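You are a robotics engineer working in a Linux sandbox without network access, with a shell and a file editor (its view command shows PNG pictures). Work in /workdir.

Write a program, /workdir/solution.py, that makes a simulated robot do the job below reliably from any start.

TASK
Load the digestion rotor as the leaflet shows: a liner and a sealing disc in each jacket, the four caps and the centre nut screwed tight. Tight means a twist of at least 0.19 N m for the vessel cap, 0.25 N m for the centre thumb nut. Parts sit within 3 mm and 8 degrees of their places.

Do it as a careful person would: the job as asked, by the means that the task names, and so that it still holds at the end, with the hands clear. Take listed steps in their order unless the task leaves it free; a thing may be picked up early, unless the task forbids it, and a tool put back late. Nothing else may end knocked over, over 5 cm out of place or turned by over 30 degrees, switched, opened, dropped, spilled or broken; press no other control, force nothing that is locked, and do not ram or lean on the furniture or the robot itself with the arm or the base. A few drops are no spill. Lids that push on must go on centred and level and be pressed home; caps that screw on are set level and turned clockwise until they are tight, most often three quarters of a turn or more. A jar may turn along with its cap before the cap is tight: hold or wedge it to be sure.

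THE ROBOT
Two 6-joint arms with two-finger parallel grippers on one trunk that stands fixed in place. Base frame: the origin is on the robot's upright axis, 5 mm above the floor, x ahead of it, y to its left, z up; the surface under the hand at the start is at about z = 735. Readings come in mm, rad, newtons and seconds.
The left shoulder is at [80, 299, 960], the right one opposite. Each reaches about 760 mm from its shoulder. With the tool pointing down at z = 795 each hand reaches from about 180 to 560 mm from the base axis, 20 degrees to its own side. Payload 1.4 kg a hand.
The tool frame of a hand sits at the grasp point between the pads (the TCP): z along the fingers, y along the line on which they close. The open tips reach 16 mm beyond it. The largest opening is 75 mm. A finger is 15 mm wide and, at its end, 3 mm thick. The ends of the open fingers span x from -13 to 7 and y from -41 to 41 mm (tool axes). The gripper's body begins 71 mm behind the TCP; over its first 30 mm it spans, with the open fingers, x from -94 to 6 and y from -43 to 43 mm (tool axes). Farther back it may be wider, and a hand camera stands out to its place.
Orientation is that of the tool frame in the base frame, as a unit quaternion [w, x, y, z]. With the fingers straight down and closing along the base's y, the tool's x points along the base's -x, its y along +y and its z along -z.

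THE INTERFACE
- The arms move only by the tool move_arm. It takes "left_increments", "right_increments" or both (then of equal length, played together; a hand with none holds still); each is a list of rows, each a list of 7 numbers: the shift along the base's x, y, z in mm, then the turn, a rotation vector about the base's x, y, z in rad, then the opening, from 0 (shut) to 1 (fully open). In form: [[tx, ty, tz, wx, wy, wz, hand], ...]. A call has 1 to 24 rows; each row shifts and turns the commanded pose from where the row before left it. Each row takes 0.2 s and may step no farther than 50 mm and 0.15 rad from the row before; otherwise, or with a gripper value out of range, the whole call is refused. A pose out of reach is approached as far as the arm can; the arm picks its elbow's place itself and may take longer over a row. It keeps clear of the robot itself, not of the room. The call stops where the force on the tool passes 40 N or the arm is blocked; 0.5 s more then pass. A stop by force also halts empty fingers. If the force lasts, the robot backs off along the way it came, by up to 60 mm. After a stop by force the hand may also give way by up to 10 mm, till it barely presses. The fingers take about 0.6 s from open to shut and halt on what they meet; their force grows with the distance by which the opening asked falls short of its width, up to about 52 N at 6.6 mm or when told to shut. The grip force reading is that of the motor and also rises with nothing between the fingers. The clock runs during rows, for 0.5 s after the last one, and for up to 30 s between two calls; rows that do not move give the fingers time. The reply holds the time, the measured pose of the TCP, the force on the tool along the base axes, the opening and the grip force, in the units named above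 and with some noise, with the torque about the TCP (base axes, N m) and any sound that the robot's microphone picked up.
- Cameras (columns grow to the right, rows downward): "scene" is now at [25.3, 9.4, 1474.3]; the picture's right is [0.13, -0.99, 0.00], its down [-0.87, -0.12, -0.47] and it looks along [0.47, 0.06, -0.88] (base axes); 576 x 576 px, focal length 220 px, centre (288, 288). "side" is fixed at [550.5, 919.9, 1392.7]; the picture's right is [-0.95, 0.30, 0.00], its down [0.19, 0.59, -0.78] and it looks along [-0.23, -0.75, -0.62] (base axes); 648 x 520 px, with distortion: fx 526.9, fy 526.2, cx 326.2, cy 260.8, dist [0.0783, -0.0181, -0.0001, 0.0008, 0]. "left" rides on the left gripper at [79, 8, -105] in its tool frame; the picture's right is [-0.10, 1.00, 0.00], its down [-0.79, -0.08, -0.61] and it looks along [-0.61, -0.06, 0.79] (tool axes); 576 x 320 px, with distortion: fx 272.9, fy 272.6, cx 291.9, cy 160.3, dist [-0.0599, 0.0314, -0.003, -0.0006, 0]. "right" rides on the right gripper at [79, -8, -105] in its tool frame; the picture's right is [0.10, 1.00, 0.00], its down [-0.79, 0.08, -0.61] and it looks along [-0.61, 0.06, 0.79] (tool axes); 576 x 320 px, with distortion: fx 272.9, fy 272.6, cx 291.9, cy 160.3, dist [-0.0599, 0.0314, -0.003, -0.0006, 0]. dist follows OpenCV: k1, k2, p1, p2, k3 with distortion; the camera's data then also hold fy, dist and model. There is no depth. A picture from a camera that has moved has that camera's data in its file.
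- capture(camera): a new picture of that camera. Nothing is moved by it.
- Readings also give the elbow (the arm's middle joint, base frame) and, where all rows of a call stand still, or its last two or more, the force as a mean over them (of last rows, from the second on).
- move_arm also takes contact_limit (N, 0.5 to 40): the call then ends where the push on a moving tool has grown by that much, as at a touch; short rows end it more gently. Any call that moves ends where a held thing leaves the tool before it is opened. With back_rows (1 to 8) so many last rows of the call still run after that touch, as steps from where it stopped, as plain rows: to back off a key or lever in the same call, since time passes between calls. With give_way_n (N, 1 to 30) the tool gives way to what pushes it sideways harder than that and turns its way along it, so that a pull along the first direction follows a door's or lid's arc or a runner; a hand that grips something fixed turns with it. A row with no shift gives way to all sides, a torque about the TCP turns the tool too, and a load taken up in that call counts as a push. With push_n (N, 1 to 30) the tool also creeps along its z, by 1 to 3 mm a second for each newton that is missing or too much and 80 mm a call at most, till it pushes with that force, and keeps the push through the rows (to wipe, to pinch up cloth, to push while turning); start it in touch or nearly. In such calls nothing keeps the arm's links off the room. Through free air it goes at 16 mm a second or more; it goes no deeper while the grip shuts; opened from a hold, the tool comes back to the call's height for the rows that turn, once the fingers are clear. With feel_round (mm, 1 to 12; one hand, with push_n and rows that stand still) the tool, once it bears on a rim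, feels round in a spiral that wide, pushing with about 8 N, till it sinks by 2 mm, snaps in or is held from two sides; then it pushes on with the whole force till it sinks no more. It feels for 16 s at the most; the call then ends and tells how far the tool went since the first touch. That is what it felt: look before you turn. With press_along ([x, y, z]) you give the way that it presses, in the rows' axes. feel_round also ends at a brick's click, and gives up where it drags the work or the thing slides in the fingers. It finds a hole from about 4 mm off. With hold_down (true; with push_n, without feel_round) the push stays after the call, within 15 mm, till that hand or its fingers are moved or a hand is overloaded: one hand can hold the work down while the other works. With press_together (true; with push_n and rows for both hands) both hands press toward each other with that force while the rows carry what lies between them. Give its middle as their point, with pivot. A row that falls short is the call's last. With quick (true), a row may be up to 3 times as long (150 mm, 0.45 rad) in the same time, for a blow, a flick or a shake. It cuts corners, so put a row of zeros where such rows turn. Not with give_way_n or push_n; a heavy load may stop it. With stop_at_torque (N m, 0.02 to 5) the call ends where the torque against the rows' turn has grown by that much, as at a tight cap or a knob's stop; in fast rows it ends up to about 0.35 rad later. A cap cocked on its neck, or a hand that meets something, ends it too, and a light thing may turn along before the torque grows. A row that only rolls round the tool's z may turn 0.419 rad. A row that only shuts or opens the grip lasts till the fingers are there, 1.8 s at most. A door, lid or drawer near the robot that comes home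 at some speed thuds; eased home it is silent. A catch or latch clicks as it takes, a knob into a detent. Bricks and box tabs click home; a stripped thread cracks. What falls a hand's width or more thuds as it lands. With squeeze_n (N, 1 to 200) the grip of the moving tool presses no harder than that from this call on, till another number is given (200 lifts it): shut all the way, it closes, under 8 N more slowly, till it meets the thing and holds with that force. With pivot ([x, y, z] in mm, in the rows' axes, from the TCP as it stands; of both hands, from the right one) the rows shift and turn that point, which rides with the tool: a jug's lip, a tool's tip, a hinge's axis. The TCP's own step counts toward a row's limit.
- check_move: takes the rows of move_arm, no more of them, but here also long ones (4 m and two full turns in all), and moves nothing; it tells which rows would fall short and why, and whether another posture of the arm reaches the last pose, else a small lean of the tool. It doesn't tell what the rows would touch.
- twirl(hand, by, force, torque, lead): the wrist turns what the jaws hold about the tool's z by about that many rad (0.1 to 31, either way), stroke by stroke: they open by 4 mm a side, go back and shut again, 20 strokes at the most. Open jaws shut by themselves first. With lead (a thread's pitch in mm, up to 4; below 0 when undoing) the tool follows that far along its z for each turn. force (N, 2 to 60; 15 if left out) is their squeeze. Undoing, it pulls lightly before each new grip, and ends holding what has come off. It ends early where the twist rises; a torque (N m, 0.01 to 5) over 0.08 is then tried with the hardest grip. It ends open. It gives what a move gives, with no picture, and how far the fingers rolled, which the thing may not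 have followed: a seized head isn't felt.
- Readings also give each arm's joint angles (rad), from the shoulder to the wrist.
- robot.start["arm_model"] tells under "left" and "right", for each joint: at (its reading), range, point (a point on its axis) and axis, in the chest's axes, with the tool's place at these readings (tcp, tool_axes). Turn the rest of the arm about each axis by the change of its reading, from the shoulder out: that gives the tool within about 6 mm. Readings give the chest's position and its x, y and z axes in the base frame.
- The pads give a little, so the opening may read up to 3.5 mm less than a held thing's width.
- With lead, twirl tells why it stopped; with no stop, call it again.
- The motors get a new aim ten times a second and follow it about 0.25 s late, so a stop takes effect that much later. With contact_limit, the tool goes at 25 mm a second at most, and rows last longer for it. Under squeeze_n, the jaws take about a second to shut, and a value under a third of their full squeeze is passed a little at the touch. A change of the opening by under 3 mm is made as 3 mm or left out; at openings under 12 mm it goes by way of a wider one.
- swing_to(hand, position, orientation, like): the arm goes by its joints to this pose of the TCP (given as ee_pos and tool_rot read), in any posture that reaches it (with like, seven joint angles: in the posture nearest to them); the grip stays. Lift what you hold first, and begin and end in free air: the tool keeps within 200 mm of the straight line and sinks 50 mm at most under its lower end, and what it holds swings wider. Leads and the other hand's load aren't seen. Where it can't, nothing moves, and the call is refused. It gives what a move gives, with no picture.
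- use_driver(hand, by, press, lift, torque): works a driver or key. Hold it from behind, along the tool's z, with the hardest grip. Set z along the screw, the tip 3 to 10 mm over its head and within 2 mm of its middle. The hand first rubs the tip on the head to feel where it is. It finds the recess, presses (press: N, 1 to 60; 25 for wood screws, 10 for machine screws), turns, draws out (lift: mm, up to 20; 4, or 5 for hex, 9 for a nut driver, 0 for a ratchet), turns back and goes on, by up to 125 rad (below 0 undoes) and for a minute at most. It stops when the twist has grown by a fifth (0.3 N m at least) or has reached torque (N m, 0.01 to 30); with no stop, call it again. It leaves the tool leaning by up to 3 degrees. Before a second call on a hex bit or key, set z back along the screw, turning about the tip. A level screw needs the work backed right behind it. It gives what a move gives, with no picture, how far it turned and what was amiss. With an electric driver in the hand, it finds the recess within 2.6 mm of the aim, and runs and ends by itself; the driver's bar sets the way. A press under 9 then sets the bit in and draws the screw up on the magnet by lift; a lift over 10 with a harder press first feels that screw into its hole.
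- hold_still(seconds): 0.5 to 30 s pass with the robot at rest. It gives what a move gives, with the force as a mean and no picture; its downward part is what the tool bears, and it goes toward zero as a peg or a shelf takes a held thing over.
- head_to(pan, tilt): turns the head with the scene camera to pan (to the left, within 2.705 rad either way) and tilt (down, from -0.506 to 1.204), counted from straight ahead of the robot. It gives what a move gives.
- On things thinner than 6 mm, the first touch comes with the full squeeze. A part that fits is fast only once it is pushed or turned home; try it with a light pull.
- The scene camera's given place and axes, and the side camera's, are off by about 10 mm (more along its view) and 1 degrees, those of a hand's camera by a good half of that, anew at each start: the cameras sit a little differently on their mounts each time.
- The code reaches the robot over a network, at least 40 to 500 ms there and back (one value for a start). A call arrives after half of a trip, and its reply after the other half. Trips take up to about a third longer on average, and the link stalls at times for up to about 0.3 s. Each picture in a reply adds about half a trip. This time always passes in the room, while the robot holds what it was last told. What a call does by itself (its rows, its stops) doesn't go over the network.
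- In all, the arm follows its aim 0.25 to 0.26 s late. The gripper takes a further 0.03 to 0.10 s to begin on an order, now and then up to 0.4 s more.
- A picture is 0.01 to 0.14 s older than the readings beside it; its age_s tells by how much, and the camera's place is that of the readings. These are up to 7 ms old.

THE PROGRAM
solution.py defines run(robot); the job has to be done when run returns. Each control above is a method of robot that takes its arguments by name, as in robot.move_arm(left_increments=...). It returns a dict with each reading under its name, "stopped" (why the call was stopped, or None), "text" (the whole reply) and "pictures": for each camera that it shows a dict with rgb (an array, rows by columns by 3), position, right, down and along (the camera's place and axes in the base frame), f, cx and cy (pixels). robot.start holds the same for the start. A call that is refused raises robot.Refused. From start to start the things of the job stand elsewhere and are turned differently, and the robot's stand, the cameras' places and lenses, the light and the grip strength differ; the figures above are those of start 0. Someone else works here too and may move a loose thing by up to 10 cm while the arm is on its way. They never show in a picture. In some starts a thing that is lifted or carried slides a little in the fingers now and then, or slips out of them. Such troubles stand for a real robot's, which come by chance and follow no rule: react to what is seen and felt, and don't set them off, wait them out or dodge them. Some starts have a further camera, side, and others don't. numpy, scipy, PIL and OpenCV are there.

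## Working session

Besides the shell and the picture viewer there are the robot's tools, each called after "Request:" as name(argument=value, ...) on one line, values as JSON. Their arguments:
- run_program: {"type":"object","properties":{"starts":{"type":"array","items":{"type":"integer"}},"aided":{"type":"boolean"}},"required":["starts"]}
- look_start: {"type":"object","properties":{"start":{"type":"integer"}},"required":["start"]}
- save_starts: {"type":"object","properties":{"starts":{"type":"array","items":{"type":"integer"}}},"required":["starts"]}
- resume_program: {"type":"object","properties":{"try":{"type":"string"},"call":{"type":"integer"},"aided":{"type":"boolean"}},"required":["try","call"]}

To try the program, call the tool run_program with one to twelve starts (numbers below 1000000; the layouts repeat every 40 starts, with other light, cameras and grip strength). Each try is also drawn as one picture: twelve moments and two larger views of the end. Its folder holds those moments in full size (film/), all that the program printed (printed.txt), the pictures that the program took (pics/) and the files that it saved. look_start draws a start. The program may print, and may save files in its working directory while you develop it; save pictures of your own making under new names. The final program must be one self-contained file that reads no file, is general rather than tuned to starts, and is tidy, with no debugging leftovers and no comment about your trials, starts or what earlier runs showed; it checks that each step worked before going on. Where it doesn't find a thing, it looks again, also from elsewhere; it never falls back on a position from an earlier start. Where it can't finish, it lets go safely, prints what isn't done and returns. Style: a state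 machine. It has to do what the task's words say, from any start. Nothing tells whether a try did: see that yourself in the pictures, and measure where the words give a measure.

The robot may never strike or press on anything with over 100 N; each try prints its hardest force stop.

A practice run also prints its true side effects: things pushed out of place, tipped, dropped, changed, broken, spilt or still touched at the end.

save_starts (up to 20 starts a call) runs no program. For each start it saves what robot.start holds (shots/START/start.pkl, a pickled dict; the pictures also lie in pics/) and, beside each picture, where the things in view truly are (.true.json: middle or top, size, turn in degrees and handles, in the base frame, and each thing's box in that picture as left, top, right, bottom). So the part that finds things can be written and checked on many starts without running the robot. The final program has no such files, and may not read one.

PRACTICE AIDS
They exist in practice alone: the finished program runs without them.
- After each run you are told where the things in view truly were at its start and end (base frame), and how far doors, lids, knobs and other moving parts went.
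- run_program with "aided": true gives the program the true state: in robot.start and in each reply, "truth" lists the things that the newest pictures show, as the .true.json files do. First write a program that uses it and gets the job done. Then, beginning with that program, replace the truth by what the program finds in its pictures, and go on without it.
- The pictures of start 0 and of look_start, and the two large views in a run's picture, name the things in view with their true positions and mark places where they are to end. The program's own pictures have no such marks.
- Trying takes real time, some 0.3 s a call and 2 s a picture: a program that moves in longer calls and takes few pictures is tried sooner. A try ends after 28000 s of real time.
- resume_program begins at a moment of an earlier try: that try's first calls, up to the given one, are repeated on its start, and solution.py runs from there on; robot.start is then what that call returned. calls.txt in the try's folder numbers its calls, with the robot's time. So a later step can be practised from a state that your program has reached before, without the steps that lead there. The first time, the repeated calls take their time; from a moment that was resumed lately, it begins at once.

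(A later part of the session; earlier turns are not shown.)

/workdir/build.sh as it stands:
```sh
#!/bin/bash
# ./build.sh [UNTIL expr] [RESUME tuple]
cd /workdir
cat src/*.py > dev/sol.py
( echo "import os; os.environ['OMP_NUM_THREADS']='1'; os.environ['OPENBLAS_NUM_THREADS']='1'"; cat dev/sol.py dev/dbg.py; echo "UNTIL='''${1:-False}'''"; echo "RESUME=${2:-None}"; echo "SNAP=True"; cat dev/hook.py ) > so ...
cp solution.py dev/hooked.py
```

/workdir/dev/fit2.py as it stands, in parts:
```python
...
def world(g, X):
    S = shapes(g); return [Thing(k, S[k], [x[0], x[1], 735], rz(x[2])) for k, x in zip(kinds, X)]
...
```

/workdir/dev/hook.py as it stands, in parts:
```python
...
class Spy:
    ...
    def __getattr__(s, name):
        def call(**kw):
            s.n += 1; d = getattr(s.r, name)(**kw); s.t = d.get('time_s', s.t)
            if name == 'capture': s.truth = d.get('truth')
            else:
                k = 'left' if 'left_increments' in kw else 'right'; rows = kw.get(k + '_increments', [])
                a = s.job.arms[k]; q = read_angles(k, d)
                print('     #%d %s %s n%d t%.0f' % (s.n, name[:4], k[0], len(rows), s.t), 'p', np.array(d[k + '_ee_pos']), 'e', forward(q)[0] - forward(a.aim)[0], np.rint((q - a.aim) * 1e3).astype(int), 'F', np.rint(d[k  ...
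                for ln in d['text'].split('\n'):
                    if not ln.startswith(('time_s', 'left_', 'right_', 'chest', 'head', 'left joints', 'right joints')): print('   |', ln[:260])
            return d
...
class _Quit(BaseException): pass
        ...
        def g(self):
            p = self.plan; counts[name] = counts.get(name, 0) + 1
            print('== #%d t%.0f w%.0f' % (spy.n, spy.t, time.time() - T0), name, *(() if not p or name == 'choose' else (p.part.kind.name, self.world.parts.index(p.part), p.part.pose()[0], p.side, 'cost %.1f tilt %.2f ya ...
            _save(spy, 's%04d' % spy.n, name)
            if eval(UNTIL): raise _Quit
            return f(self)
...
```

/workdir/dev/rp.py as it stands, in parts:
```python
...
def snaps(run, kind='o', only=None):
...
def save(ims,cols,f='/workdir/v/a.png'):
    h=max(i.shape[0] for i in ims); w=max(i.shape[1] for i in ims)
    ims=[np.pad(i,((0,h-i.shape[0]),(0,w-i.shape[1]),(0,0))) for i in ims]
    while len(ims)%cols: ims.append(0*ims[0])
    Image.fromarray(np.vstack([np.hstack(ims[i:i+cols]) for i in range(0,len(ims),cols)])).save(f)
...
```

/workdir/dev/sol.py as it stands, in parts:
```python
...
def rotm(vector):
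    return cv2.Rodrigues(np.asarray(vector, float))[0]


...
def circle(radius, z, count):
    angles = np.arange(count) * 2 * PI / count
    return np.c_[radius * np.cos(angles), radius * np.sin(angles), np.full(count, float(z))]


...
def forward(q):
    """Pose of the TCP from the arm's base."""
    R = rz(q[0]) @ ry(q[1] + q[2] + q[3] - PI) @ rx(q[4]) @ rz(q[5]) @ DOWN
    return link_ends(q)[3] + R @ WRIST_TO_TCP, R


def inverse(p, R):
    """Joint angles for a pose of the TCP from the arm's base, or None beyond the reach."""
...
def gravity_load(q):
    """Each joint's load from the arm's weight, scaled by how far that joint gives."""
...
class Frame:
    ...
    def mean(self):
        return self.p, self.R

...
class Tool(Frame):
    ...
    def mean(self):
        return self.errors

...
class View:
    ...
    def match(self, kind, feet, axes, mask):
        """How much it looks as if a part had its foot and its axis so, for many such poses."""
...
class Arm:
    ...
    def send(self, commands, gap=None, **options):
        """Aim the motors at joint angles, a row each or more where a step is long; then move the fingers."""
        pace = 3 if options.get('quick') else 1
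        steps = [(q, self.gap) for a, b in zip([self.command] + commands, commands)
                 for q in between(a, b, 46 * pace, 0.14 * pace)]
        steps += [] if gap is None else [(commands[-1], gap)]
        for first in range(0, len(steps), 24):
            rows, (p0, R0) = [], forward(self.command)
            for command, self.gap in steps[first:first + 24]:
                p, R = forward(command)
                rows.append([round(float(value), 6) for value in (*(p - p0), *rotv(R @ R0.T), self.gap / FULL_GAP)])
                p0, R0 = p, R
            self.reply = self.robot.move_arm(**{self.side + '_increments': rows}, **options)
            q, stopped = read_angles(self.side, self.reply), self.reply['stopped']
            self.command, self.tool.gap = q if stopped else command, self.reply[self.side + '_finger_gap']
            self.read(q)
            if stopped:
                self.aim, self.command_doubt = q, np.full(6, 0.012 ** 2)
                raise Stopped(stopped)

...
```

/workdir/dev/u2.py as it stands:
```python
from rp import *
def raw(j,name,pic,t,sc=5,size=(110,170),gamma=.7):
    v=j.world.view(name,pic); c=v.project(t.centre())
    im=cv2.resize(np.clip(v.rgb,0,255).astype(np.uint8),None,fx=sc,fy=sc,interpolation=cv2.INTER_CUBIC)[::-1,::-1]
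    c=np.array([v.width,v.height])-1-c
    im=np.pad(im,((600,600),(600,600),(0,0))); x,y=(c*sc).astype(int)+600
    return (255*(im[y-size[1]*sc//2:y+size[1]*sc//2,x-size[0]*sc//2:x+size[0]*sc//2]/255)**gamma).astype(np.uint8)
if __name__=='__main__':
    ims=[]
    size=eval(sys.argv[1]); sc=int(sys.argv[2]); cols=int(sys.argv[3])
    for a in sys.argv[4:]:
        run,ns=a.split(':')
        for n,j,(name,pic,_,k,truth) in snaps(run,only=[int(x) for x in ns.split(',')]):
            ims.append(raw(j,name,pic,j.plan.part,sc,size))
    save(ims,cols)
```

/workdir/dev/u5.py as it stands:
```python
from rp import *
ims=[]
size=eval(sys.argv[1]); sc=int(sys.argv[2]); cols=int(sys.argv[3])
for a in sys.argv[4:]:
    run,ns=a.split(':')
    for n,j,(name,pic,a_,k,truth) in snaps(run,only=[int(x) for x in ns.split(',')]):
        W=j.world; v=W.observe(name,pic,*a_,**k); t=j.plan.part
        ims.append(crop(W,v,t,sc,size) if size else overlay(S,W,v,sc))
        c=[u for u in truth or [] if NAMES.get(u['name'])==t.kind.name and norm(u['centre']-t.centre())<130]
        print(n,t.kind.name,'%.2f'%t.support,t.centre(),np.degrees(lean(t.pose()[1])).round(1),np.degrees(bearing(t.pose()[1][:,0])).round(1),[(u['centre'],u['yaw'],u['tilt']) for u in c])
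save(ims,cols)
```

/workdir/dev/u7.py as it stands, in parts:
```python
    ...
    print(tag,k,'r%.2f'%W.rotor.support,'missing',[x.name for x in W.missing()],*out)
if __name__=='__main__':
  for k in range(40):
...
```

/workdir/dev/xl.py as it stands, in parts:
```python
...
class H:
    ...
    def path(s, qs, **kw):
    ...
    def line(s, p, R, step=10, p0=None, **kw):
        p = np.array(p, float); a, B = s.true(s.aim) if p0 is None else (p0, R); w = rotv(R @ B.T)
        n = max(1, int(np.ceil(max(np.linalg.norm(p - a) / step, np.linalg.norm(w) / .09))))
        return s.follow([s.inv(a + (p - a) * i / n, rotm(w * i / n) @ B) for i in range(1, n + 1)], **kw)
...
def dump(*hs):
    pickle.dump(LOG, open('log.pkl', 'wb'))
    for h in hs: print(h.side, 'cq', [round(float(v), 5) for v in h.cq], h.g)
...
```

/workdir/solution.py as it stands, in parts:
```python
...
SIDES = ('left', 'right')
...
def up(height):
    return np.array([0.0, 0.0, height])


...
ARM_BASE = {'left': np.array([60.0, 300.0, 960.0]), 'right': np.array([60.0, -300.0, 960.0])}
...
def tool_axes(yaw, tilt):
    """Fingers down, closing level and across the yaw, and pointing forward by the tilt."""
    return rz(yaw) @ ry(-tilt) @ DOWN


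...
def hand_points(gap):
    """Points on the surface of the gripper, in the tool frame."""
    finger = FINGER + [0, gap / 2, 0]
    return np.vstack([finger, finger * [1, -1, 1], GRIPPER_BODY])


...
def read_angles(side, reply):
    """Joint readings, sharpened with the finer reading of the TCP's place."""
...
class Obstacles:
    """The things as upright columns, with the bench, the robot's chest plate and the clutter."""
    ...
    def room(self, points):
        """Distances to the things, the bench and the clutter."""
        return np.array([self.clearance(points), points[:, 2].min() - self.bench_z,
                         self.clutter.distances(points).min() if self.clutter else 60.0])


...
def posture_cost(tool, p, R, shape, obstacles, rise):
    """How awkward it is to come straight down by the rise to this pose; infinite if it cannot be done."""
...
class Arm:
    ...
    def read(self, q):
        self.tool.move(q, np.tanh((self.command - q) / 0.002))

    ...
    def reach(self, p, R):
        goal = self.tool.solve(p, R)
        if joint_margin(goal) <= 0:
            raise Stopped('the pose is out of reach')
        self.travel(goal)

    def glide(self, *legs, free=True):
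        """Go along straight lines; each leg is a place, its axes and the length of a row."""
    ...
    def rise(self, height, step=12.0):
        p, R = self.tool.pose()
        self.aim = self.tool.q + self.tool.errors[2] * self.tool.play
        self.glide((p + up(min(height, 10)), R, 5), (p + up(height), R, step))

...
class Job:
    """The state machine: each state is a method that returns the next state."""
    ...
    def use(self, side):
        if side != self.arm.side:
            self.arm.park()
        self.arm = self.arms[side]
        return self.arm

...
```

```bash
cd /workdir; cat > dev/sm.py <<'E'
import sys,re,glob
for f in sorted(glob.glob('/workdir/runs/%s/out.txt'%sys.argv[1])):
    out=[]; last=None
    for l in open(f):
        w=l.split()
        if l.startswith('=='):
            s=w[4]; k=w[6] if len(w)>6 and w[5] in('sealing','centre') else w[5] if len(w)>5 else ''
            if s=='approach': out.append(' %s%s:'%(k[0].upper(),w[1][1:]))
            else: out.append({'grasp':'g','carry':'c','align':'a','insert':'i','release':'r','screw':'S','choose':'','inspect':'','set_down':'[down]','search':' SEARCH'+w[1][1:],'recover':'[REC%s]'%w[1][1:]}.get(s,' '+s))
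        elif l.startswith('turned'): last=w
        elif l.startswith(('A move','Not done','Traceback')): out.append(' <%s>'%l.strip()[:90].replace('A move did not go through: ',''))
        elif w[:1]==['FINDHELD']: out.append('(H%s)'%w[1][0])
        elif w[:1]==['SEATED']:
            if last: out.append('(%s)'%last[1]); last=None
            if w[2]!='True' or abs(float(w[5]))>1.7 or float(w[7])>4: out.append('(%s z%s l%s)'%(w[2][0],w[5],w[7]))
    s=''.join(out)
    if len(sys.argv)<3: s=re.sub(r' ([A-Z])\d+:gcair(?= )',r' \1',s)
    print(f.split('/')[-2],s)
E
python dev/sm.py '020*'; grep -h "FLATS" runs/020*/out.txt | tr -s ' \n' ' '; echo; grep -h REL runs/020*/out.txt | python -c "
import sys,numpy as np,collections
d=collections.defaultdict(list)
for l in sys.stdin: w=l.split(); d[w[1]].append([float(x) for x in w[2:]])
for k,v in d.items(): print(k,len(v),np.mean(v,0).round(1),np.std(v,0).round(1))"
```

```text
020_start0  survey SEARCH14 J J J J104:gcaiaiaiacaiacaiacaiacai[down] J L L L L D D D SEARCH365 D369:gcaiaiair C420:gcairS(19.02) C495:gcairS(18.81) C574:gcairS(19.00) C653:g C665:g C671: C674: SEARCH677 C684: C687: C690: SEARCH693 <stopped in row 6 (right hand): the force on the tool passed its>[REC719] SEARCH722 C725:gcaiair(T z2.3 l4.0)S(27.27) finish report <Not done: 1 x shield not in place, 1 x centre nut not in place, a cap not tight>
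020_start11  survey SEARCH14 J J J J L L L L193:g[down] L D D SEARCH265 D269: SEARCH272 D D C320:gcairS(18.97) C393:gcairS(19.20) C488:gcairS(19.01) C626:gcair(T z1.8 l0.8)S(19.14) S N871:gcaiairS(38.45) finish report
020_start22  survey SEARCH14 J J J J SEARCH123 L L L L D D D finish report <Not done: 1 x sealing disc not in place, 4 x cap not in place, 1 x shield not in place, 1 >
020_start7  survey SEARCH13 J J J64:gc <stopped in row 5 (left hand): the held thing left the tool; the>[REC72] SEARCH75 J SEARCH107 J113:g[down] J127:g[down] J L L L L D D D D300:g D C328:gcairS(18.79) C393:gcairS(19.02)(T z-2.0 l0.1) C485:gcair(T z2.3 l3.8)S(22.31) C597:gc <stopped in row 5 (right hand): the held thing left the tool; th>[REC606] SEARCH609 C613:gcaiaiaiaiacaiacaiacai[down] C689:gcaiaiaiaiaiaiai[down] C759:gcaiaiaiaiaiaiai[down] C824:gca(HT)ia(HT)ia(HT)iaiaiaiai[down] C886:gca(HT)iaiaia(HT)caiaiaiai[down] C943:gcaiaiaiaiaiaiai[down] C1012:gca(HT)iaiaiaiaiaiai[down] C1068:gcaiaiaiaiaiaiai[down] C1131:gcaiaia(HT)iaiaiaiai[down] C1201:gca(HT)ia(HT)(HT)(HT)iaiaiaiaiai[down] finish report <Not done: 1 x cap not in place, 1 x shield not in place, 1 x centre nut not in place>
 FLATS True 0.94 1.9 FLATS True 0.58 0.8 FLATS True 0.94 1.4 FLATS True 0.58 0.8 FLATS True 0.93 -2.5 FLATS True 0.58 -0.1 FLATS True 0.94 0.3 FLATS True 0.51 0.8 FLATS True 1.32 1.7 FLATS True 0.54 1.6 FLATS True 0.90 0.6 FLATS True 0.60 0.7 FLATS True 0.93 -0.4 FLATS True 0.58 -1.4 FLATS True 0.93 -2.8 FLATS True 0.56 -1.3 FLATS True 0.94 2.5 FLATS True 0.56 2.3 FLATS True 0.92 1.2 FLATS True 0.55 0.8 FLATS True 0.94 1.7 FLATS True 0.54 1.6 FLATS True 0.94 -0.0 FLATS True 0.52 -0.1 FLATS True 0.94 0.1 FLATS True 0.53 0.2 FLATS True 0.92 -0.6 FLATS True 0.57 -0.3 FLATS True 0.93 1.1 FLATS True 0.58 -1.6 FLATS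 True 0.93 -0.5 FLATS True 0.57 -0.6 FLATS True 1.11 -1.6 FLATS True 0.60 -1.5 FLATS True 0.59 -22.0 FLATS True 0.61 7.7 FLATS True 0.59 -0.0 
jacket 68 [-0.7 -0.2  0.2  0.7] [0.8 0.6 0.7 0.3]
liner 47 [-1.   0.1  0.1  0.5] [0.7 0.6 0.7 0.2]
disc 53 [-1.5  0.1  0.8  0.6] [1.9 0.4 0.6 0.2]
cap 208 [ 0.3  0.2 -0.8  0.5] [0.6 0.4 0.7 0.2]
shield 4 [ 0.4 -0.  -1.3  0.7] [0.4 0.3 0.4 0. ]
```

```bash
cd /workdir; cat > dev/lg.sh <<'E'
#!/bin/bash
# lg.sh run from to [grep -v pattern]
awk -v a=$2 -v b=$3 '{ if (match($0,/#[0-9]+/)) n=substr($0,RSTART+1,RLENGTH-1)+0; if (n>=a && n<=b) print }' /workdir/runs/$1/out.txt | grep -Ev "${4:-^$}" | tr -s ' ' | sed -e 's/\[ /[/g; s/ cpu[0-9.]*//; s/ bench [0-9.]*//' | cut -c1-${W:-190}
E
chmod +x dev/lg.sh; dev/lg.sh 020_start7 604 632; dev/lg.sh 020_start7 1262 1270; cd dev; python u5.py None 1 2 020_start7:622,628,634,840
```

```text
 #604 move r n2 t1032 p [613.2 -67.7 796.4] e [0. -0.8 8. ] [0 -8 -17 26 -4 0] F [4 1 -1] Tz -0.01 gap 47.1
 #605 move r n5 t1034 p [611.6 -68.7 838.4] e [-1.9 -0.7 0.9] [0 -7 9 4 0 -1] F [3 2 -2] Tz 0.01 gap 47.1
== #605 t1034 w1442 carry cap 8 [610.3 -77.5 784.7] right cost 0.2 tilt 0.50 yaw 0.39 
 #606 move r n17 t1036 p [624. -66.2 972.2] e [247.7 -110.2 36.1] [-505 408 -737 -65 375 834] F [4 2 2] Tz -0.01 gap 0.0
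 | heard: thud
 | stopped in row 5 (right hand): the held thing left the tool; the commanded pose is now the measured one
A move did not go through: stopped in row 5 (right hand): the held thing left the tool; the commanded pose is now the measured one
== #606 t1036 w1444 recover cap 8 [633.1 -69.2 920. ] right cost 0.2 tilt 0.50 yaw 0.00 
 #607 move r n2 t1038 p [623.7 -64.7 978.7] e [-0.3 1.5 6.5] [2 3 -28 17 0 0] F [11 4 3] Tz 0.01 gap 59.7
 #608 move r n3 t1039 p [624. -65.4 989.2] e [0.4 -0.5 1.8] [-1 -20 36 -23 1 0] F [-6 -3 -2] Tz 0.01 gap 59.7
== #608 t1039 w1446 choose
 #609 look scene rotor [416.1 -3.1] 1.621 r91 s97 j90 j88 j96 j97 n100
== #609 t1039 w1447 search cap 8 [633.1 -69.2 920. ] right cost 0.2 tilt 0.50 yaw 0.00 
 #610 move r n24 t1045 p [248.9 -516.1 1056.9] e [19.3 -2.3 -1.9] [47 47 -35 -15 2 0] F [3 -1 0] Tz 0.0 gap 59.7
 #611 move r n2 t1046 p [227.8 -513.4 1055.3] e [-1.7 0.3 -3.4] [-9 4 9 1 9 0] F [3 -3 3] Tz 0.01 gap 59.7
 #612 look scene rotor [416.1 -3.1] 1.620 r91 s98 j90 j88 j96 j97 n100
 found cap[711. -91. -0.] s0.95 lean0 missing []
== #612 t1046 w1453 choose
 #613 look scene rotor [416.2 -3.1] 1.620 r91 s98 j90 j87 j96 j97 c95 n100
== #613 t1046 w1455 approach cap 8 [710.7 -91.2 743.8] right cost 1.1 tilt 0.90 yaw 0.26 
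 #614 move r n24 t1054 p [704.3 -206.6 956.4] e [-2.2 -123.6 126. ] [-182 -310 110 170 14 5] F [-15 -3 -3] Tz 0.11 gap 67.6
 #615 move r n8 t1056 p [709.2 -77.5 833.2] e [2.6 5.5 2.8] [9 18 -40 11 -10 -3] F [8 2 0] Tz 0.1 gap 67.6
 #616 look right rotor [416.2 -3.1] 1.620 c100
== #616 t1056 w1461 grasp cap 8 [712.2 -91.5 743.9] right cost 1.1 tilt 0.90 yaw 0.26 
 #617 move r n6 t1058 p [707.1 -90.4 781. ] e [-1.5 -6. -7.4] [-8 11 -5 15 3 1] F [-11 -2 2] Tz -0.09 gap 67.6
 #618 look right rotor [416.2 -3.1] 1.620 c77
 #619 move r n1 t1060 p [707.9 -85.4 782.6] e [-1.9 -4.4 -4.9] [-4 0 11 3 -5 -1] F [-14 -6 2] Tz 0.05 gap 67.6
 #620 move r n1 t1060 p [710.4 -77.1 790.9] e [0.4 3.5 3.4] [3 -2 -5 0 7 3] F [-7 -3 0] Tz -0.06 gap 67.6
 #621 move r n2 t1062 p [710.6 -78.7 790.6] e [0.6 1.9 3.1] [2 -2 -5 2 3 8] F [5 2 0] Tz -0.01 gap 46.7
 #622 move r n5 t1064 p [708.3 -80.2 820.8] e [-2.2 -1. -10.5] [0 22 -17 17 -1 2] F [6 2 -5] Tz 0.02 gap 46.7
== #622 t1064 w1468 carry cap 8 [710.8 -89.5 773.1] right cost 1.1 tilt 0.90 yaw 0.26 
 #623 move r n23 t1069 p [370.2 38.8 925.1] e [-1.1 -2.3 -4.6] [0 8 -1 12 -2 5] F [-1 -2 2] Tz 0.04 gap 46.7
== #623 t1069 w1474 align cap 8 [374. 30.5 876.2] right cost 1.1 tilt 0.90 yaw 0.26 
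 #624 look right rotor [417. -3.1] 1.627 r86 j98 j83 c82
 held [2.7 0. 1.8] lean 3.1 sup 0.83
 truth [378.0, 33.0, 892.0] [3.2 2.4 -3.6] yaw 33.0 -28.9 tilt 178
 REL cap -0.4 0.7 -0.6 0.9
 #625 move r n4 t1071 p [367.3 37.5 908.7] e [-2.1 -3.8 -3.3] [-2 -2 6 14 6 11] F [0 0 2] Tz 0.01 gap 46.7
 #626 move r n1 t1072 p [370.4 41.1 913.4] e [1. -0.2 1.3] [-2 -3 1 -4 2 6] F [-1 -4 -3] Tz 0.06 gap 46.7
 #627 look right rotor [418.2 -3.5] 1.624 r89 j89 j97 j100 c85
 held [2.8 0.1 2. ] lean 0.4 sup 0.86
 truth [379.0, 36.0, 880.0] [2.4 2.3 -2.9] yaw 33.0 -29.3 tilt 177
 REL cap 0.1 0.2 -0.0 0.9
== #627 t1072 w1479 insert cap 8 [376.7 33.6 863.9] right cost 1.1 tilt 0.90 yaw 0.26 
 #628 move r n7 t1075 p [374.8 43.6 908.3] e [3.8 2.7 11.9] [-2 -18 -7 -9 -5 1] F [-2 -1 6] Tz 0.02 gap 46.7
 #629 move r n3 t1076 p [372.7 41.4 915.1] e [-2.3 -2.2 -2.2] [2 1 -5 26 -1 2] F [1 1 -3] Tz 0.02 gap 46.7
== #629 t1076 w1487 align cap 8 [377.1 35.9 865. ] right cost 1.1 tilt 0.90 yaw 0.26 
 #630 look right rotor [417.7 -2.7] 1.625 r92 j99 j95 j100 c85
 held [2.7 0.1 2. ] lean 0.5 sup 0.85
 truth [381.0, 37.0, 881.0] [3.5 1.6 -3.3] yaw 33.0 -29.1 tilt 177
 REL cap 0.6 0.0 -0.3 0.9
 #631 move r n2 t1078 p [370.3 41.4 913.2] e [-1.4 1. -0.1] [4 0 -1 3 0 0] F [1 -4 -4] Tz 0.04 gap 46.7
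 #632 look right rotor [418. -2.9] 1.623 r92 j91 j96 j100 c83
 held [2.8 0.2 2. ] lean 0.2 sup 0.84
 truth [379.0, 36.0, 880.0] [2.9 2. -2.4] yaw 33.0 -29.1 tilt 178
 REL cap 0.5 0.5 0.5 0.9
== #632 t1078 w1490 insert cap 8 [376.1 33.9 863.4] right cost 1.1 tilt 0.90 yaw 0.26 
 #1262 move l n7 t1918 p [250.1 65.2 790.2] e [-1.3 0.9 1.9] [3 -8 -2 17 -9 -4] F [-1 -1 3] Tz 0.04 gap 47.5
 #1263 move l n2 t1920 p [250.9 65.5 790.7] e [-0.6 1.3 2.3] [5 -9 -4 21 -8 -5] F [0 0 -2] Tz 0.0 gap 67.6
 #1264 move l n5 t1921 p [256.5 66.3 837.6] e [4. -0.1 4.7] [11 -14 -3 3 -4 -11] F [0 -1 -4] Tz 0.06 gap 67.6
 #1265 look left rotor [417.1 -4.1] 1.618 r87 j92 j72 c97 n80
 truth [252.0, 77.0, 760.0] [3.4 2.1 -4. ] yaw -70.0 -26.0 tilt 180
== #1265 t1921 w2783 choose
 #1266 look scene rotor [416.4 -3.8] 1.618 r90 s98 j77 j94 j94 j94 n98
 truth [252.0, 77.0, 760.0] [3.7 1.9 -4. ] yaw -70.0 -25.9 tilt 180
== #1266 t1921 w2784 finish cap 8 [248.3 75.1 745. ] left cost 9.3 tilt 0.40 yaw -0.65 
 #1267 move l n22 t1928 p [230.5 510.6 1063.4] e [0.9 -3.1 4.7] [-10 -15 -4 4 3 7] F [0 0 -2] Tz -0.06 gap 67.6
== #1267 t1928 w2787 report cap 8 [248.3 75.1 745. ] left cost 9.3 tilt 0.40 yaw -0.65 
Not done: 1 x cap not in place, 1 x shield not in place, 1 x centre nut not in place
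friction
[array([4.3, 15.9, 8.1, 7.5, 8. , 4.7]), array([6. , 16.9, 7.3, 7.1, 6.8, 4.8])]
errors
[[6.8 -4.4 -1.9 68.1 -28.6 62.5]
 [0. 1. -0.5 2.1 4.8 0. ]
 [-2.2 -1.2 -0.3 -0.2 -0.9 -0.2]
 [-0.3 -0. 0.1 -0.3 -0.5 -0.6]]
[[-18.2 -4.8 0.3 24. 63.9 -16.4]
 [0. 1. 0.9 0.4 6.1 0. ]
 [-2.4 -1. -0.3 -0.3 -0.6 -0.1]
 [0.1 -0.1 -0. 0.1 0. 0. ]]Traceback (most recent call last):
  File "/workdir/dev/u5.py", line 11, in <module>
    save(ims,cols)
    ~~~~^^^^^^^^^^
  File "/workdir/dev/rp.py", line 24, in save
    h=max(i.shape[0] for i in ims); w=max(i.shape[1] for i in ims)
ValueError: max() iterable argument is empty
```

```bash
cd /workdir/dev; python - <<'E'
from rp import *
from u2 import raw
ims=[]
for n,j,(name,pic,_,k,truth) in snaps('020_start7',only=[599,601,613,616,618,624,1265,1266,1203,1205]):
    ims.append(raw(j,name,pic,j.plan.part,2,(150,150)) if name!='scene' else raw(j,name,pic,j.plan.part,6,(50,50)))
save(ims,5)
E
cd ..; dev/lg.sh 020_start7 597 603 "look"
```

```text
== #597 t1020 w1431 approach cap 8 [612.3 -77.8 743.8] right cost 0.2 tilt 0.50 yaw 0.39 
 #598 move r n15 t1026 p [616.7 -69.3 831.3] e [3.7 0.8 2.9] [-2 -6 6 -19 0 -4] F [-12 -5 1] Tz -0.05 gap 67.6
 truth [616.0, -76.0, 760.0] [3.1 1.7 -2.8] yaw 117.0 -9.8 tilt 0
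== #599 t1026 w1435 grasp cap 8 [613. -77.7 743.8] right cost 0.2 tilt 0.50 yaw 0.39 
 #600 move r n6 t1028 p [609.4 -70.7 781.6] e [-4.8 -0.3 -5.4] [3 9 -3 16 -2 0] F [3 2 2] Tz -0.05 gap 67.6
 truth [616.0, -76.0, 760.0] [3.5 1. -2.8] yaw 117.0 -10.0 tilt 0
 #602 move r n1 t1029 p [611.4 -70.8 781.9] e [-2.6 -1.6 -6.5] [-1 9 4 2 1 0] F [2 1 -2] Tz -0.04 gap 67.6
 #603 move r n1 t1030 p [615.3 -65.7 796.7] e [2.1 1.3 8.3] [2 -5 -20 15 -7 0] F [-9 -4 -1] Tz 0.05 gap 67.6
```

View /workdir/v/a.png

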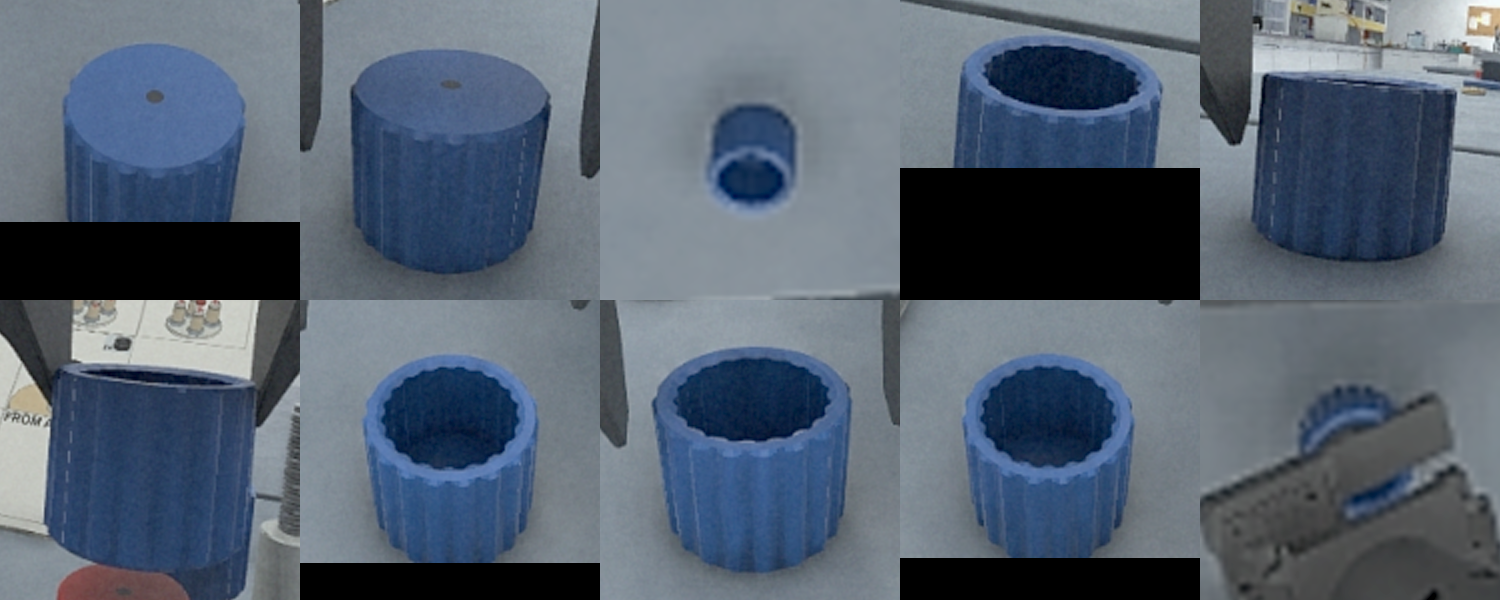

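```bash
cd /workdir; sed -n '600,604p' runs/020_start7/calls.txt | cut -c1-420; ls dev/e*.py; ls runs/020_start7 | grep -v jpg
```

```text
600 1028.1 s move_arm
601 1028.3 s capture
602 1029.3 s move_arm
603 1030.2 s move_arm
604 1032.0 s move_arm
dev/e1.py
dev/e12.py
dev/e15.py
dev/e2.py
dev/ed.py
calls.txt
clutter.npy
film
film.png
out.txt
pics
printed.txt
snaps.pkl
solution.py
```

```bash
cd /workdir; python - <<'E'
s=open('/workdir/dev/hook.py').read()
s=s.replace("""                a = s.job.arms[k]; q = read_angles(k, d)
""","""                a = s.job.arms[k]; q = read_angles(k, d)
                with open('moves.pkl', 'ab') as f: pickle.dump((s.n, s.t, k, kw, {x: d[x] for x in d if x.startswith(k) or x == 'stopped'}, a.aim, q), f)
""")
open('/workdir/dev/hook.py','w').write(s)
E
./build.sh; cat > dev/x1.py <<'E'

def search(self):
    W=self.world; g=np.random.default_rng(int(W.bench.p[2]*100))
    for side in SIDES:
        arm=self.use(side); n=0; arm.gap=60
        while n<28:
            r=g.uniform(260,700); b=g.uniform(-1.0,.4)*(1 if side=='left' else -1)
            p=ARM_BASE[side]*[1,1,0]+[r*math.cos(b),r*math.sin(b),W.bench.p[2]+g.uniform(60,200)]
            R=tool_axes(b+g.normal(0,.5),g.uniform(.2,1))
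            O=Obstacles(W); sh=hand_points(60)
            if posture_cost(arm.tool,p,R,sh,O,45)>2 or (O.room(sh@R.T+p)<[30,35,35]).any(): continue
            n+=1
            arm.reach(p+up(42),R); arm.glide((p+up(24),R,10),(p,R,6))
            for k in range(5): arm.glide((p+g.normal(0,2,3)*(k%2),R,5))
            arm.rise(40)
    return self.finish
Job.search=search
E
cat dev/x1.py >> solution.py
```

```text
(no output)
```

Request:
run_program(starts=[7,1,2], aided=true)

```text
start 7: the program ran to its end; ended at 693 s after 466 calls; force stops 0; side effects: none; picture: runs/021_start7/film.png
truly, at the start (base frame, mm): pressure jacket middle [576.0, 156.0, 781.0], turned 18.0 degrees; sample liner middle [318.0, 425.0, 777.0], turned -161.0 degrees; sealing disc middle [243.0, 116.0, 750.0], turned -165.0 degrees; pressure jacket middle [272.0, -12.0, 781.0], turned 31.0 degrees; sample liner middle [555.0, 356.0, 777.0], turned -145.0 degrees; sealing disc middle [293.0, 338.0, 750.0], turned 131.0 degrees; pressure jacket middle [408.0, 449.0, 781.0], turned 116.0 degrees; sample liner middle [553.0, 12.0, 777.0], turned -41.0 degrees; sealing disc middle [230.0, -174.0, 750.0], turned 5.0 degrees; pressure jacket middle [227.0, 255.0, 781.0], turned -122.0 degrees; sample liner middle [408.0, 149.0, 777.0], turned -108.0 degrees; sealing disc middle [312.0, 119.0, 750.0], turned -145.0 degrees; rotor shield middle [359.0, -287.0, 753.0], turned 105.0 degrees; vessel cap middle [451.0, -459.0, 760.0], turned -66.0 degrees; vessel cap middle [351.0, -509.0, 760.0], turned 14.0 degrees; vessel cap middle [616.0, -76.0, 760.0], turned 117.0 degrees
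truly, at the end (base frame, mm): pressure jacket middle [576.0, 156.0, 781.0], turned 18.0 degrees; sample liner middle [318.0, 425.0, 777.0], turned -161.0 degrees; sealing disc middle [243.0, 116.0, 750.0], turned -165.0 degrees; pressure jacket middle [272.0, -12.0, 781.0], turned 31.0 degrees; sample liner middle [555.0, 356.0, 777.0], turned -145.0 degrees; sealing disc middle [293.0, 338.0, 750.0], turned 131.0 degrees; pressure jacket middle [408.0, 449.0, 781.0], turned 116.0 degrees; sample liner middle [553.0, 12.0, 777.0], turned -41.0 degrees; sealing disc middle [230.0, -174.0, 750.0], turned 5.0 degrees; pressure jacket middle [227.0, 255.0, 781.0], turned -122.0 degrees; sample liner middle [408.0, 149.0, 777.0], turned -108.0 degrees; sealing disc middle [312.0, 119.0, 750.0], turned -145.0 degrees; rotor shield middle [359.0, -287.0, 753.0], turned 105.0 degrees; vessel cap middle [451.0, -459.0, 760.0], turned -66.0 degrees; vessel cap middle [351.0, -509.0, 760.0], turned 14.0 degrees; vessel cap middle [616.0, -76.0, 760.0], turned 117.0 degrees
t693 w407 n466 [0, 0, 0, 0, 0, 0] 0 survey1 search1 finish1 report1

start 1: the program ran to its end; ended at 639 s after 466 calls; force stops 0; side effects: none; picture: runs/021_start1/film.png
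truly, at the start (base frame, mm): pressure jacket middle [275.0, 287.0, 779.0], turned -121.0 degrees; sample liner middle [421.0, 180.0, 775.0], turned 42.0 degrees; sealing disc middle [308.0, 71.0, 748.0], turned -61.0 degrees; pressure jacket middle [318.0, 359.0, 779.0], turned -164.0 degrees; sample liner middle [390.0, 69.0, 775.0], turned 135.0 degrees; sealing disc middle [601.0, -15.0, 748.0], turned -131.0 degrees; pressure jacket middle [343.0, 191.0, 779.0], turned -50.0 degrees; sample liner middle [528.0, 417.0, 775.0], turned -86.0 degrees; sealing disc middle [293.0, -212.0, 748.0], turned 98.0 degrees; pressure jacket middle [642.0, 273.0, 779.0], turned -99.0 degrees; sample liner middle [327.0, 12.0, 775.0], turned -3.0 degrees; sealing disc middle [227.0, -207.0, 748.0], turned 107.0 degrees; rotor shield middle [681.0, -283.0, 751.0], turned -50.0 degrees; vessel cap middle [362.0, -268.0, 758.0], turned -27.0 degrees; vessel cap middle [559.0, -471.0, 758.0], turned 76.0 degrees; vessel cap middle [244.0, -432.0, 758.0], turned -93.0 degrees
truly, at the end (base frame, mm): pressure jacket middle [275.0, 287.0, 779.0], turned -121.0 degrees; sample liner middle [421.0, 180.0, 775.0], turned 42.0 degrees; sealing disc middle [308.0, 71.0, 748.0], turned -61.0 degrees; pressure jacket middle [318.0, 359.0, 779.0], turned -164.0 degrees; sample liner middle [390.0, 69.0, 775.0], turned 135.0 degrees; sealing disc middle [601.0, -15.0, 748.0], turned -131.0 degrees; pressure jacket middle [343.0, 191.0, 779.0], turned -50.0 degrees; sample liner middle [528.0, 417.0, 775.0], turned -86.0 degrees; sealing disc middle [293.0, -212.0, 748.0], turned 98.0 degrees; pressure jacket middle [642.0, 273.0, 779.0], turned -99.0 degrees; sample liner middle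 [327.0, 12.0, 775.0], turned -3.0 degrees; sealing disc middle [227.0, -207.0, 748.0], turned 107.0 degrees; rotor shield middle [681.0, -283.0, 751.0], turned -50.0 degrees; vessel cap middle [362.0, -268.0, 758.0], turned -27.0 degrees; vessel cap middle [559.0, -471.0, 758.0], turned 76.0 degrees; vessel cap middle [244.0, -432.0, 758.0], turned -93.0 degrees
t639 w383 n466 [0, 0, 0, 0, 0, 0] 0 survey1 search1 finish1 report1

start 2: the program ran to its end; ended at 734 s after 465 calls; force stops 0; side effects: none; picture: runs/021_start2/film.png
truly, at the start (base frame, mm): pressure jacket middle [280.0, 105.0, 786.0], turned 10.0 degrees; sample liner middle [342.0, 86.0, 782.0], turned -16.0 degrees; sealing disc middle [352.0, 174.0, 755.0], turned 106.0 degrees; pressure jacket middle [403.0, 100.0, 786.0], turned -176.0 degrees; sample liner middle [489.0, 213.0, 782.0], turned 8.0 degrees; sealing disc middle [359.0, -18.0, 755.0], turned -66.0 degrees; pressure jacket middle [410.0, 297.0, 786.0], turned 84.0 degrees; sample liner middle [432.0, 390.0, 782.0], turned -87.0 degrees; sealing disc middle [301.0, -265.0, 755.0], turned -26.0 degrees; pressure jacket middle [702.0, 322.0, 786.0], turned -46.0 degrees; sample liner middle [646.0, -77.0, 782.0], turned -111.0 degrees; sealing disc middle [321.0, -348.0, 755.0], turned -84.0 degrees; rotor shield middle [566.0, -275.0, 758.0], turned -18.0 degrees; vessel cap middle [310.0, -106.0, 765.0], turned 176.0 degrees; vessel cap middle [600.0, -470.0, 765.0], turned 6.0 degrees; vessel cap middle [400.0, -425.0, 765.0], turned 113.0 degrees
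truly, at the end (base frame, mm): pressure jacket middle [280.0, 105.0, 786.0], turned 10.0 degrees; sample liner middle [342.0, 86.0, 782.0], turned -16.0 degrees; sealing disc middle [352.0, 174.0, 755.0], turned 106.0 degrees; pressure jacket middle [403.0, 100.0, 786.0], turned -176.0 degrees; sample liner middle [489.0, 213.0, 782.0], turned 8.0 degrees; sealing disc middle [359.0, -18.0, 755.0], turned -66.0 degrees; pressure jacket middle [410.0, 297.0, 786.0], turned 84.0 degrees; sample liner middle [432.0, 390.0, 782.0], turned -87.0 degrees; sealing disc middle [301.0, -265.0, 755.0], turned -26.0 degrees; pressure jacket middle [702.0, 322.0, 786.0], turned -46.0 degrees; sample liner middle [646.0, -77.0, 782.0], turned -111.0 degrees; sealing disc middle [321.0, -348.0, 755.0], turned -84.0 degrees; rotor shield middle [566.0, -275.0, 758.0], turned -18.0 degrees; vessel cap middle [310.0, -106.0, 765.0], turned 176.0 degrees; vessel cap middle [600.0, -470.0, 765.0], turned 6.0 degrees; vessel cap middle [400.0, -425.0, 765.0], turned 113.0 degrees
t734 w432 n465 [0, 0, 0, 0, 0, 0] 0 survey1 search1 finish1 report1
```

```bash
cd /workdir/dev; cat > m1.py <<'E'
from rp import *
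def load(run):
    out={'left':[],'right':[]}; f=open('/workdir/runs/%s/moves.pkl'%run,'rb')
    n,j,e=next(snaps(run,'s')); cmd={s:forward(j.world.tools[s].q) for s in SIDES}; last={s:j.world.tools[s].q for s in SIDES}
    while True:
        try: n,t,k,kw,d,aim,q=pickle.load(f)
        except EOFError: return out
        p,R=cmd[k]; path=[inverse(p,R)]
        for r in kw[k+'_increments']: p=p+r[:3]; R=rotm(r[3:6])@R; path.append(inverse(p,R))
        cmd[k]=forward(q) if d['stopped'] else (p,R)
        if all(x is not None for x in path): out[k].append(dict(n=n,path=np.array(path),q0=last[k],q=q,aim=aim,d=d,kw=kw))
        last[k]=q
if __name__=='__main__':
    import matplotlib; matplotlib.use('Agg'); import matplotlib.pyplot as plt
    fig,ax=plt.subplots(3,5,figsize=(17,9))
    for row,(run,side) in enumerate([('021_start7','right'),('021_start1','left'),('021_start2','right')]):
        D=load(run)[side]
        E=np.array([forward(m['q'])[0]-forward(m['aim'])[0] for m in D]); print(run,E.std(0),np.percentile(abs(E),95,axis=0))
        for i in range(5):
            x=np.array([gravity_load(m['q'])[i if i else 1] for m in D]); y=np.array([(m['q']-m['path'][-1])[i] for m in D])*1e3
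            mv=np.array([(m['q']-m['q0'])[i] for m in D]); nr=np.array([len(m['path'])-1 for m in D])
            for sel,c,mk in (((mv>.0015)&(nr<3),'r','.'),((mv<-.0015)&(nr<3),'b','.'),((abs(mv)<=.0015)&(nr<8),'gray','.'),((mv>.0015)&(nr>2)&(nr<8),'m','x'),((mv<-.0015)&(nr>2)&(nr<8),'c','x')):
                ax[row,i].plot(x[sel],y[sel],mk,color=c,ms=4)
    plt.tight_layout(); plt.savefig('/workdir/v/a.png',dpi=85)
E
python m1.py
```

```text
Traceback (most recent call last):
  File "/workdir/dev/m1.py", line 14, in <module>
    import matplotlib; matplotlib.use('Agg'); import matplotlib.pyplot as plt
    ^^^^^^^^^^^^^^^^^
ModuleNotFoundError: No module named 'matplotlib'
```

```bash
cd /workdir/dev; python - <<'E'
s=open('m1.py').read()
s=s[:s.index("if __name__")]+'''def scatter(series,yl,size=(300,280)):
    im=np.full((size[1],size[0],3),255,np.uint8); xs=np.concatenate([x for x,_,_ in series]); a,b=xs.min(),xs.max()
    Y=lambda y:int(size[1]/2-y/yl*size[1]/2)
    for g in range(-40,41,10): cv2.line(im,(0,Y(g)),(size[0],Y(g)),(200,200,200) if g else (0,0,0))
    for x,y,c in series:
        for u,v in zip(x,y): cv2.circle(im,(int(8+(u-a)/(b-a)*(size[0]-16)),Y(v)),2,c,-1)
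    cv2.putText(im,'%.1f..%.1f'%(a,b),(5,14),0,.45,(0,0,0)); im[:,-1]=0; im[-1]=0; return im
if __name__=='__main__':
    ims=[]
    for row,(run,side) in enumerate([('021_start7','right'),('021_start1','left'),('021_start2','right')]):
        D=load(run)[side]
        E=np.array([forward(m['q'])[0]-forward(m['aim'])[0] for m in D if len(m['path'])<9]); print(run,E.std(0),np.percentile(abs(E),95,axis=0))
        for i in range(5):
            x=np.array([gravity_load(m['q'])[i if i else 1] for m in D]); y=np.array([(m['q']-m['path'][-1])[i] for m in D])*1e3
            mv=np.array([(m['q']-m['q0'])[i] for m in D]); nr=np.array([len(m['path'])-1 for m in D])
            ims.append(scatter([(x[s],y[s],c) for s,c in (((abs(mv)<=.0015)&(nr<8),(170,170,170)),((mv>.0015)&(nr<3),(255,0,0)),((mv<-.0015)&(nr<3),(0,0,255)),((mv>.0015)&(nr>2)&(nr<8),(255,160,0)),((mv<-.0015)&(nr>2)&(nr<8),(0,200,200)))],40))
    save(ims,5)
'''
open('m1.py','w').write(s)
E
python m1.py
```

```text
021_start7 [1.1 0.8 1.5] [2.  1.6 3.1]
021_start1 [1.  0.9 1.5] [1.8 1.9 3. ]
021_start2 [1.1 0.9 1.8] [2.1 1.7 3.7]
```

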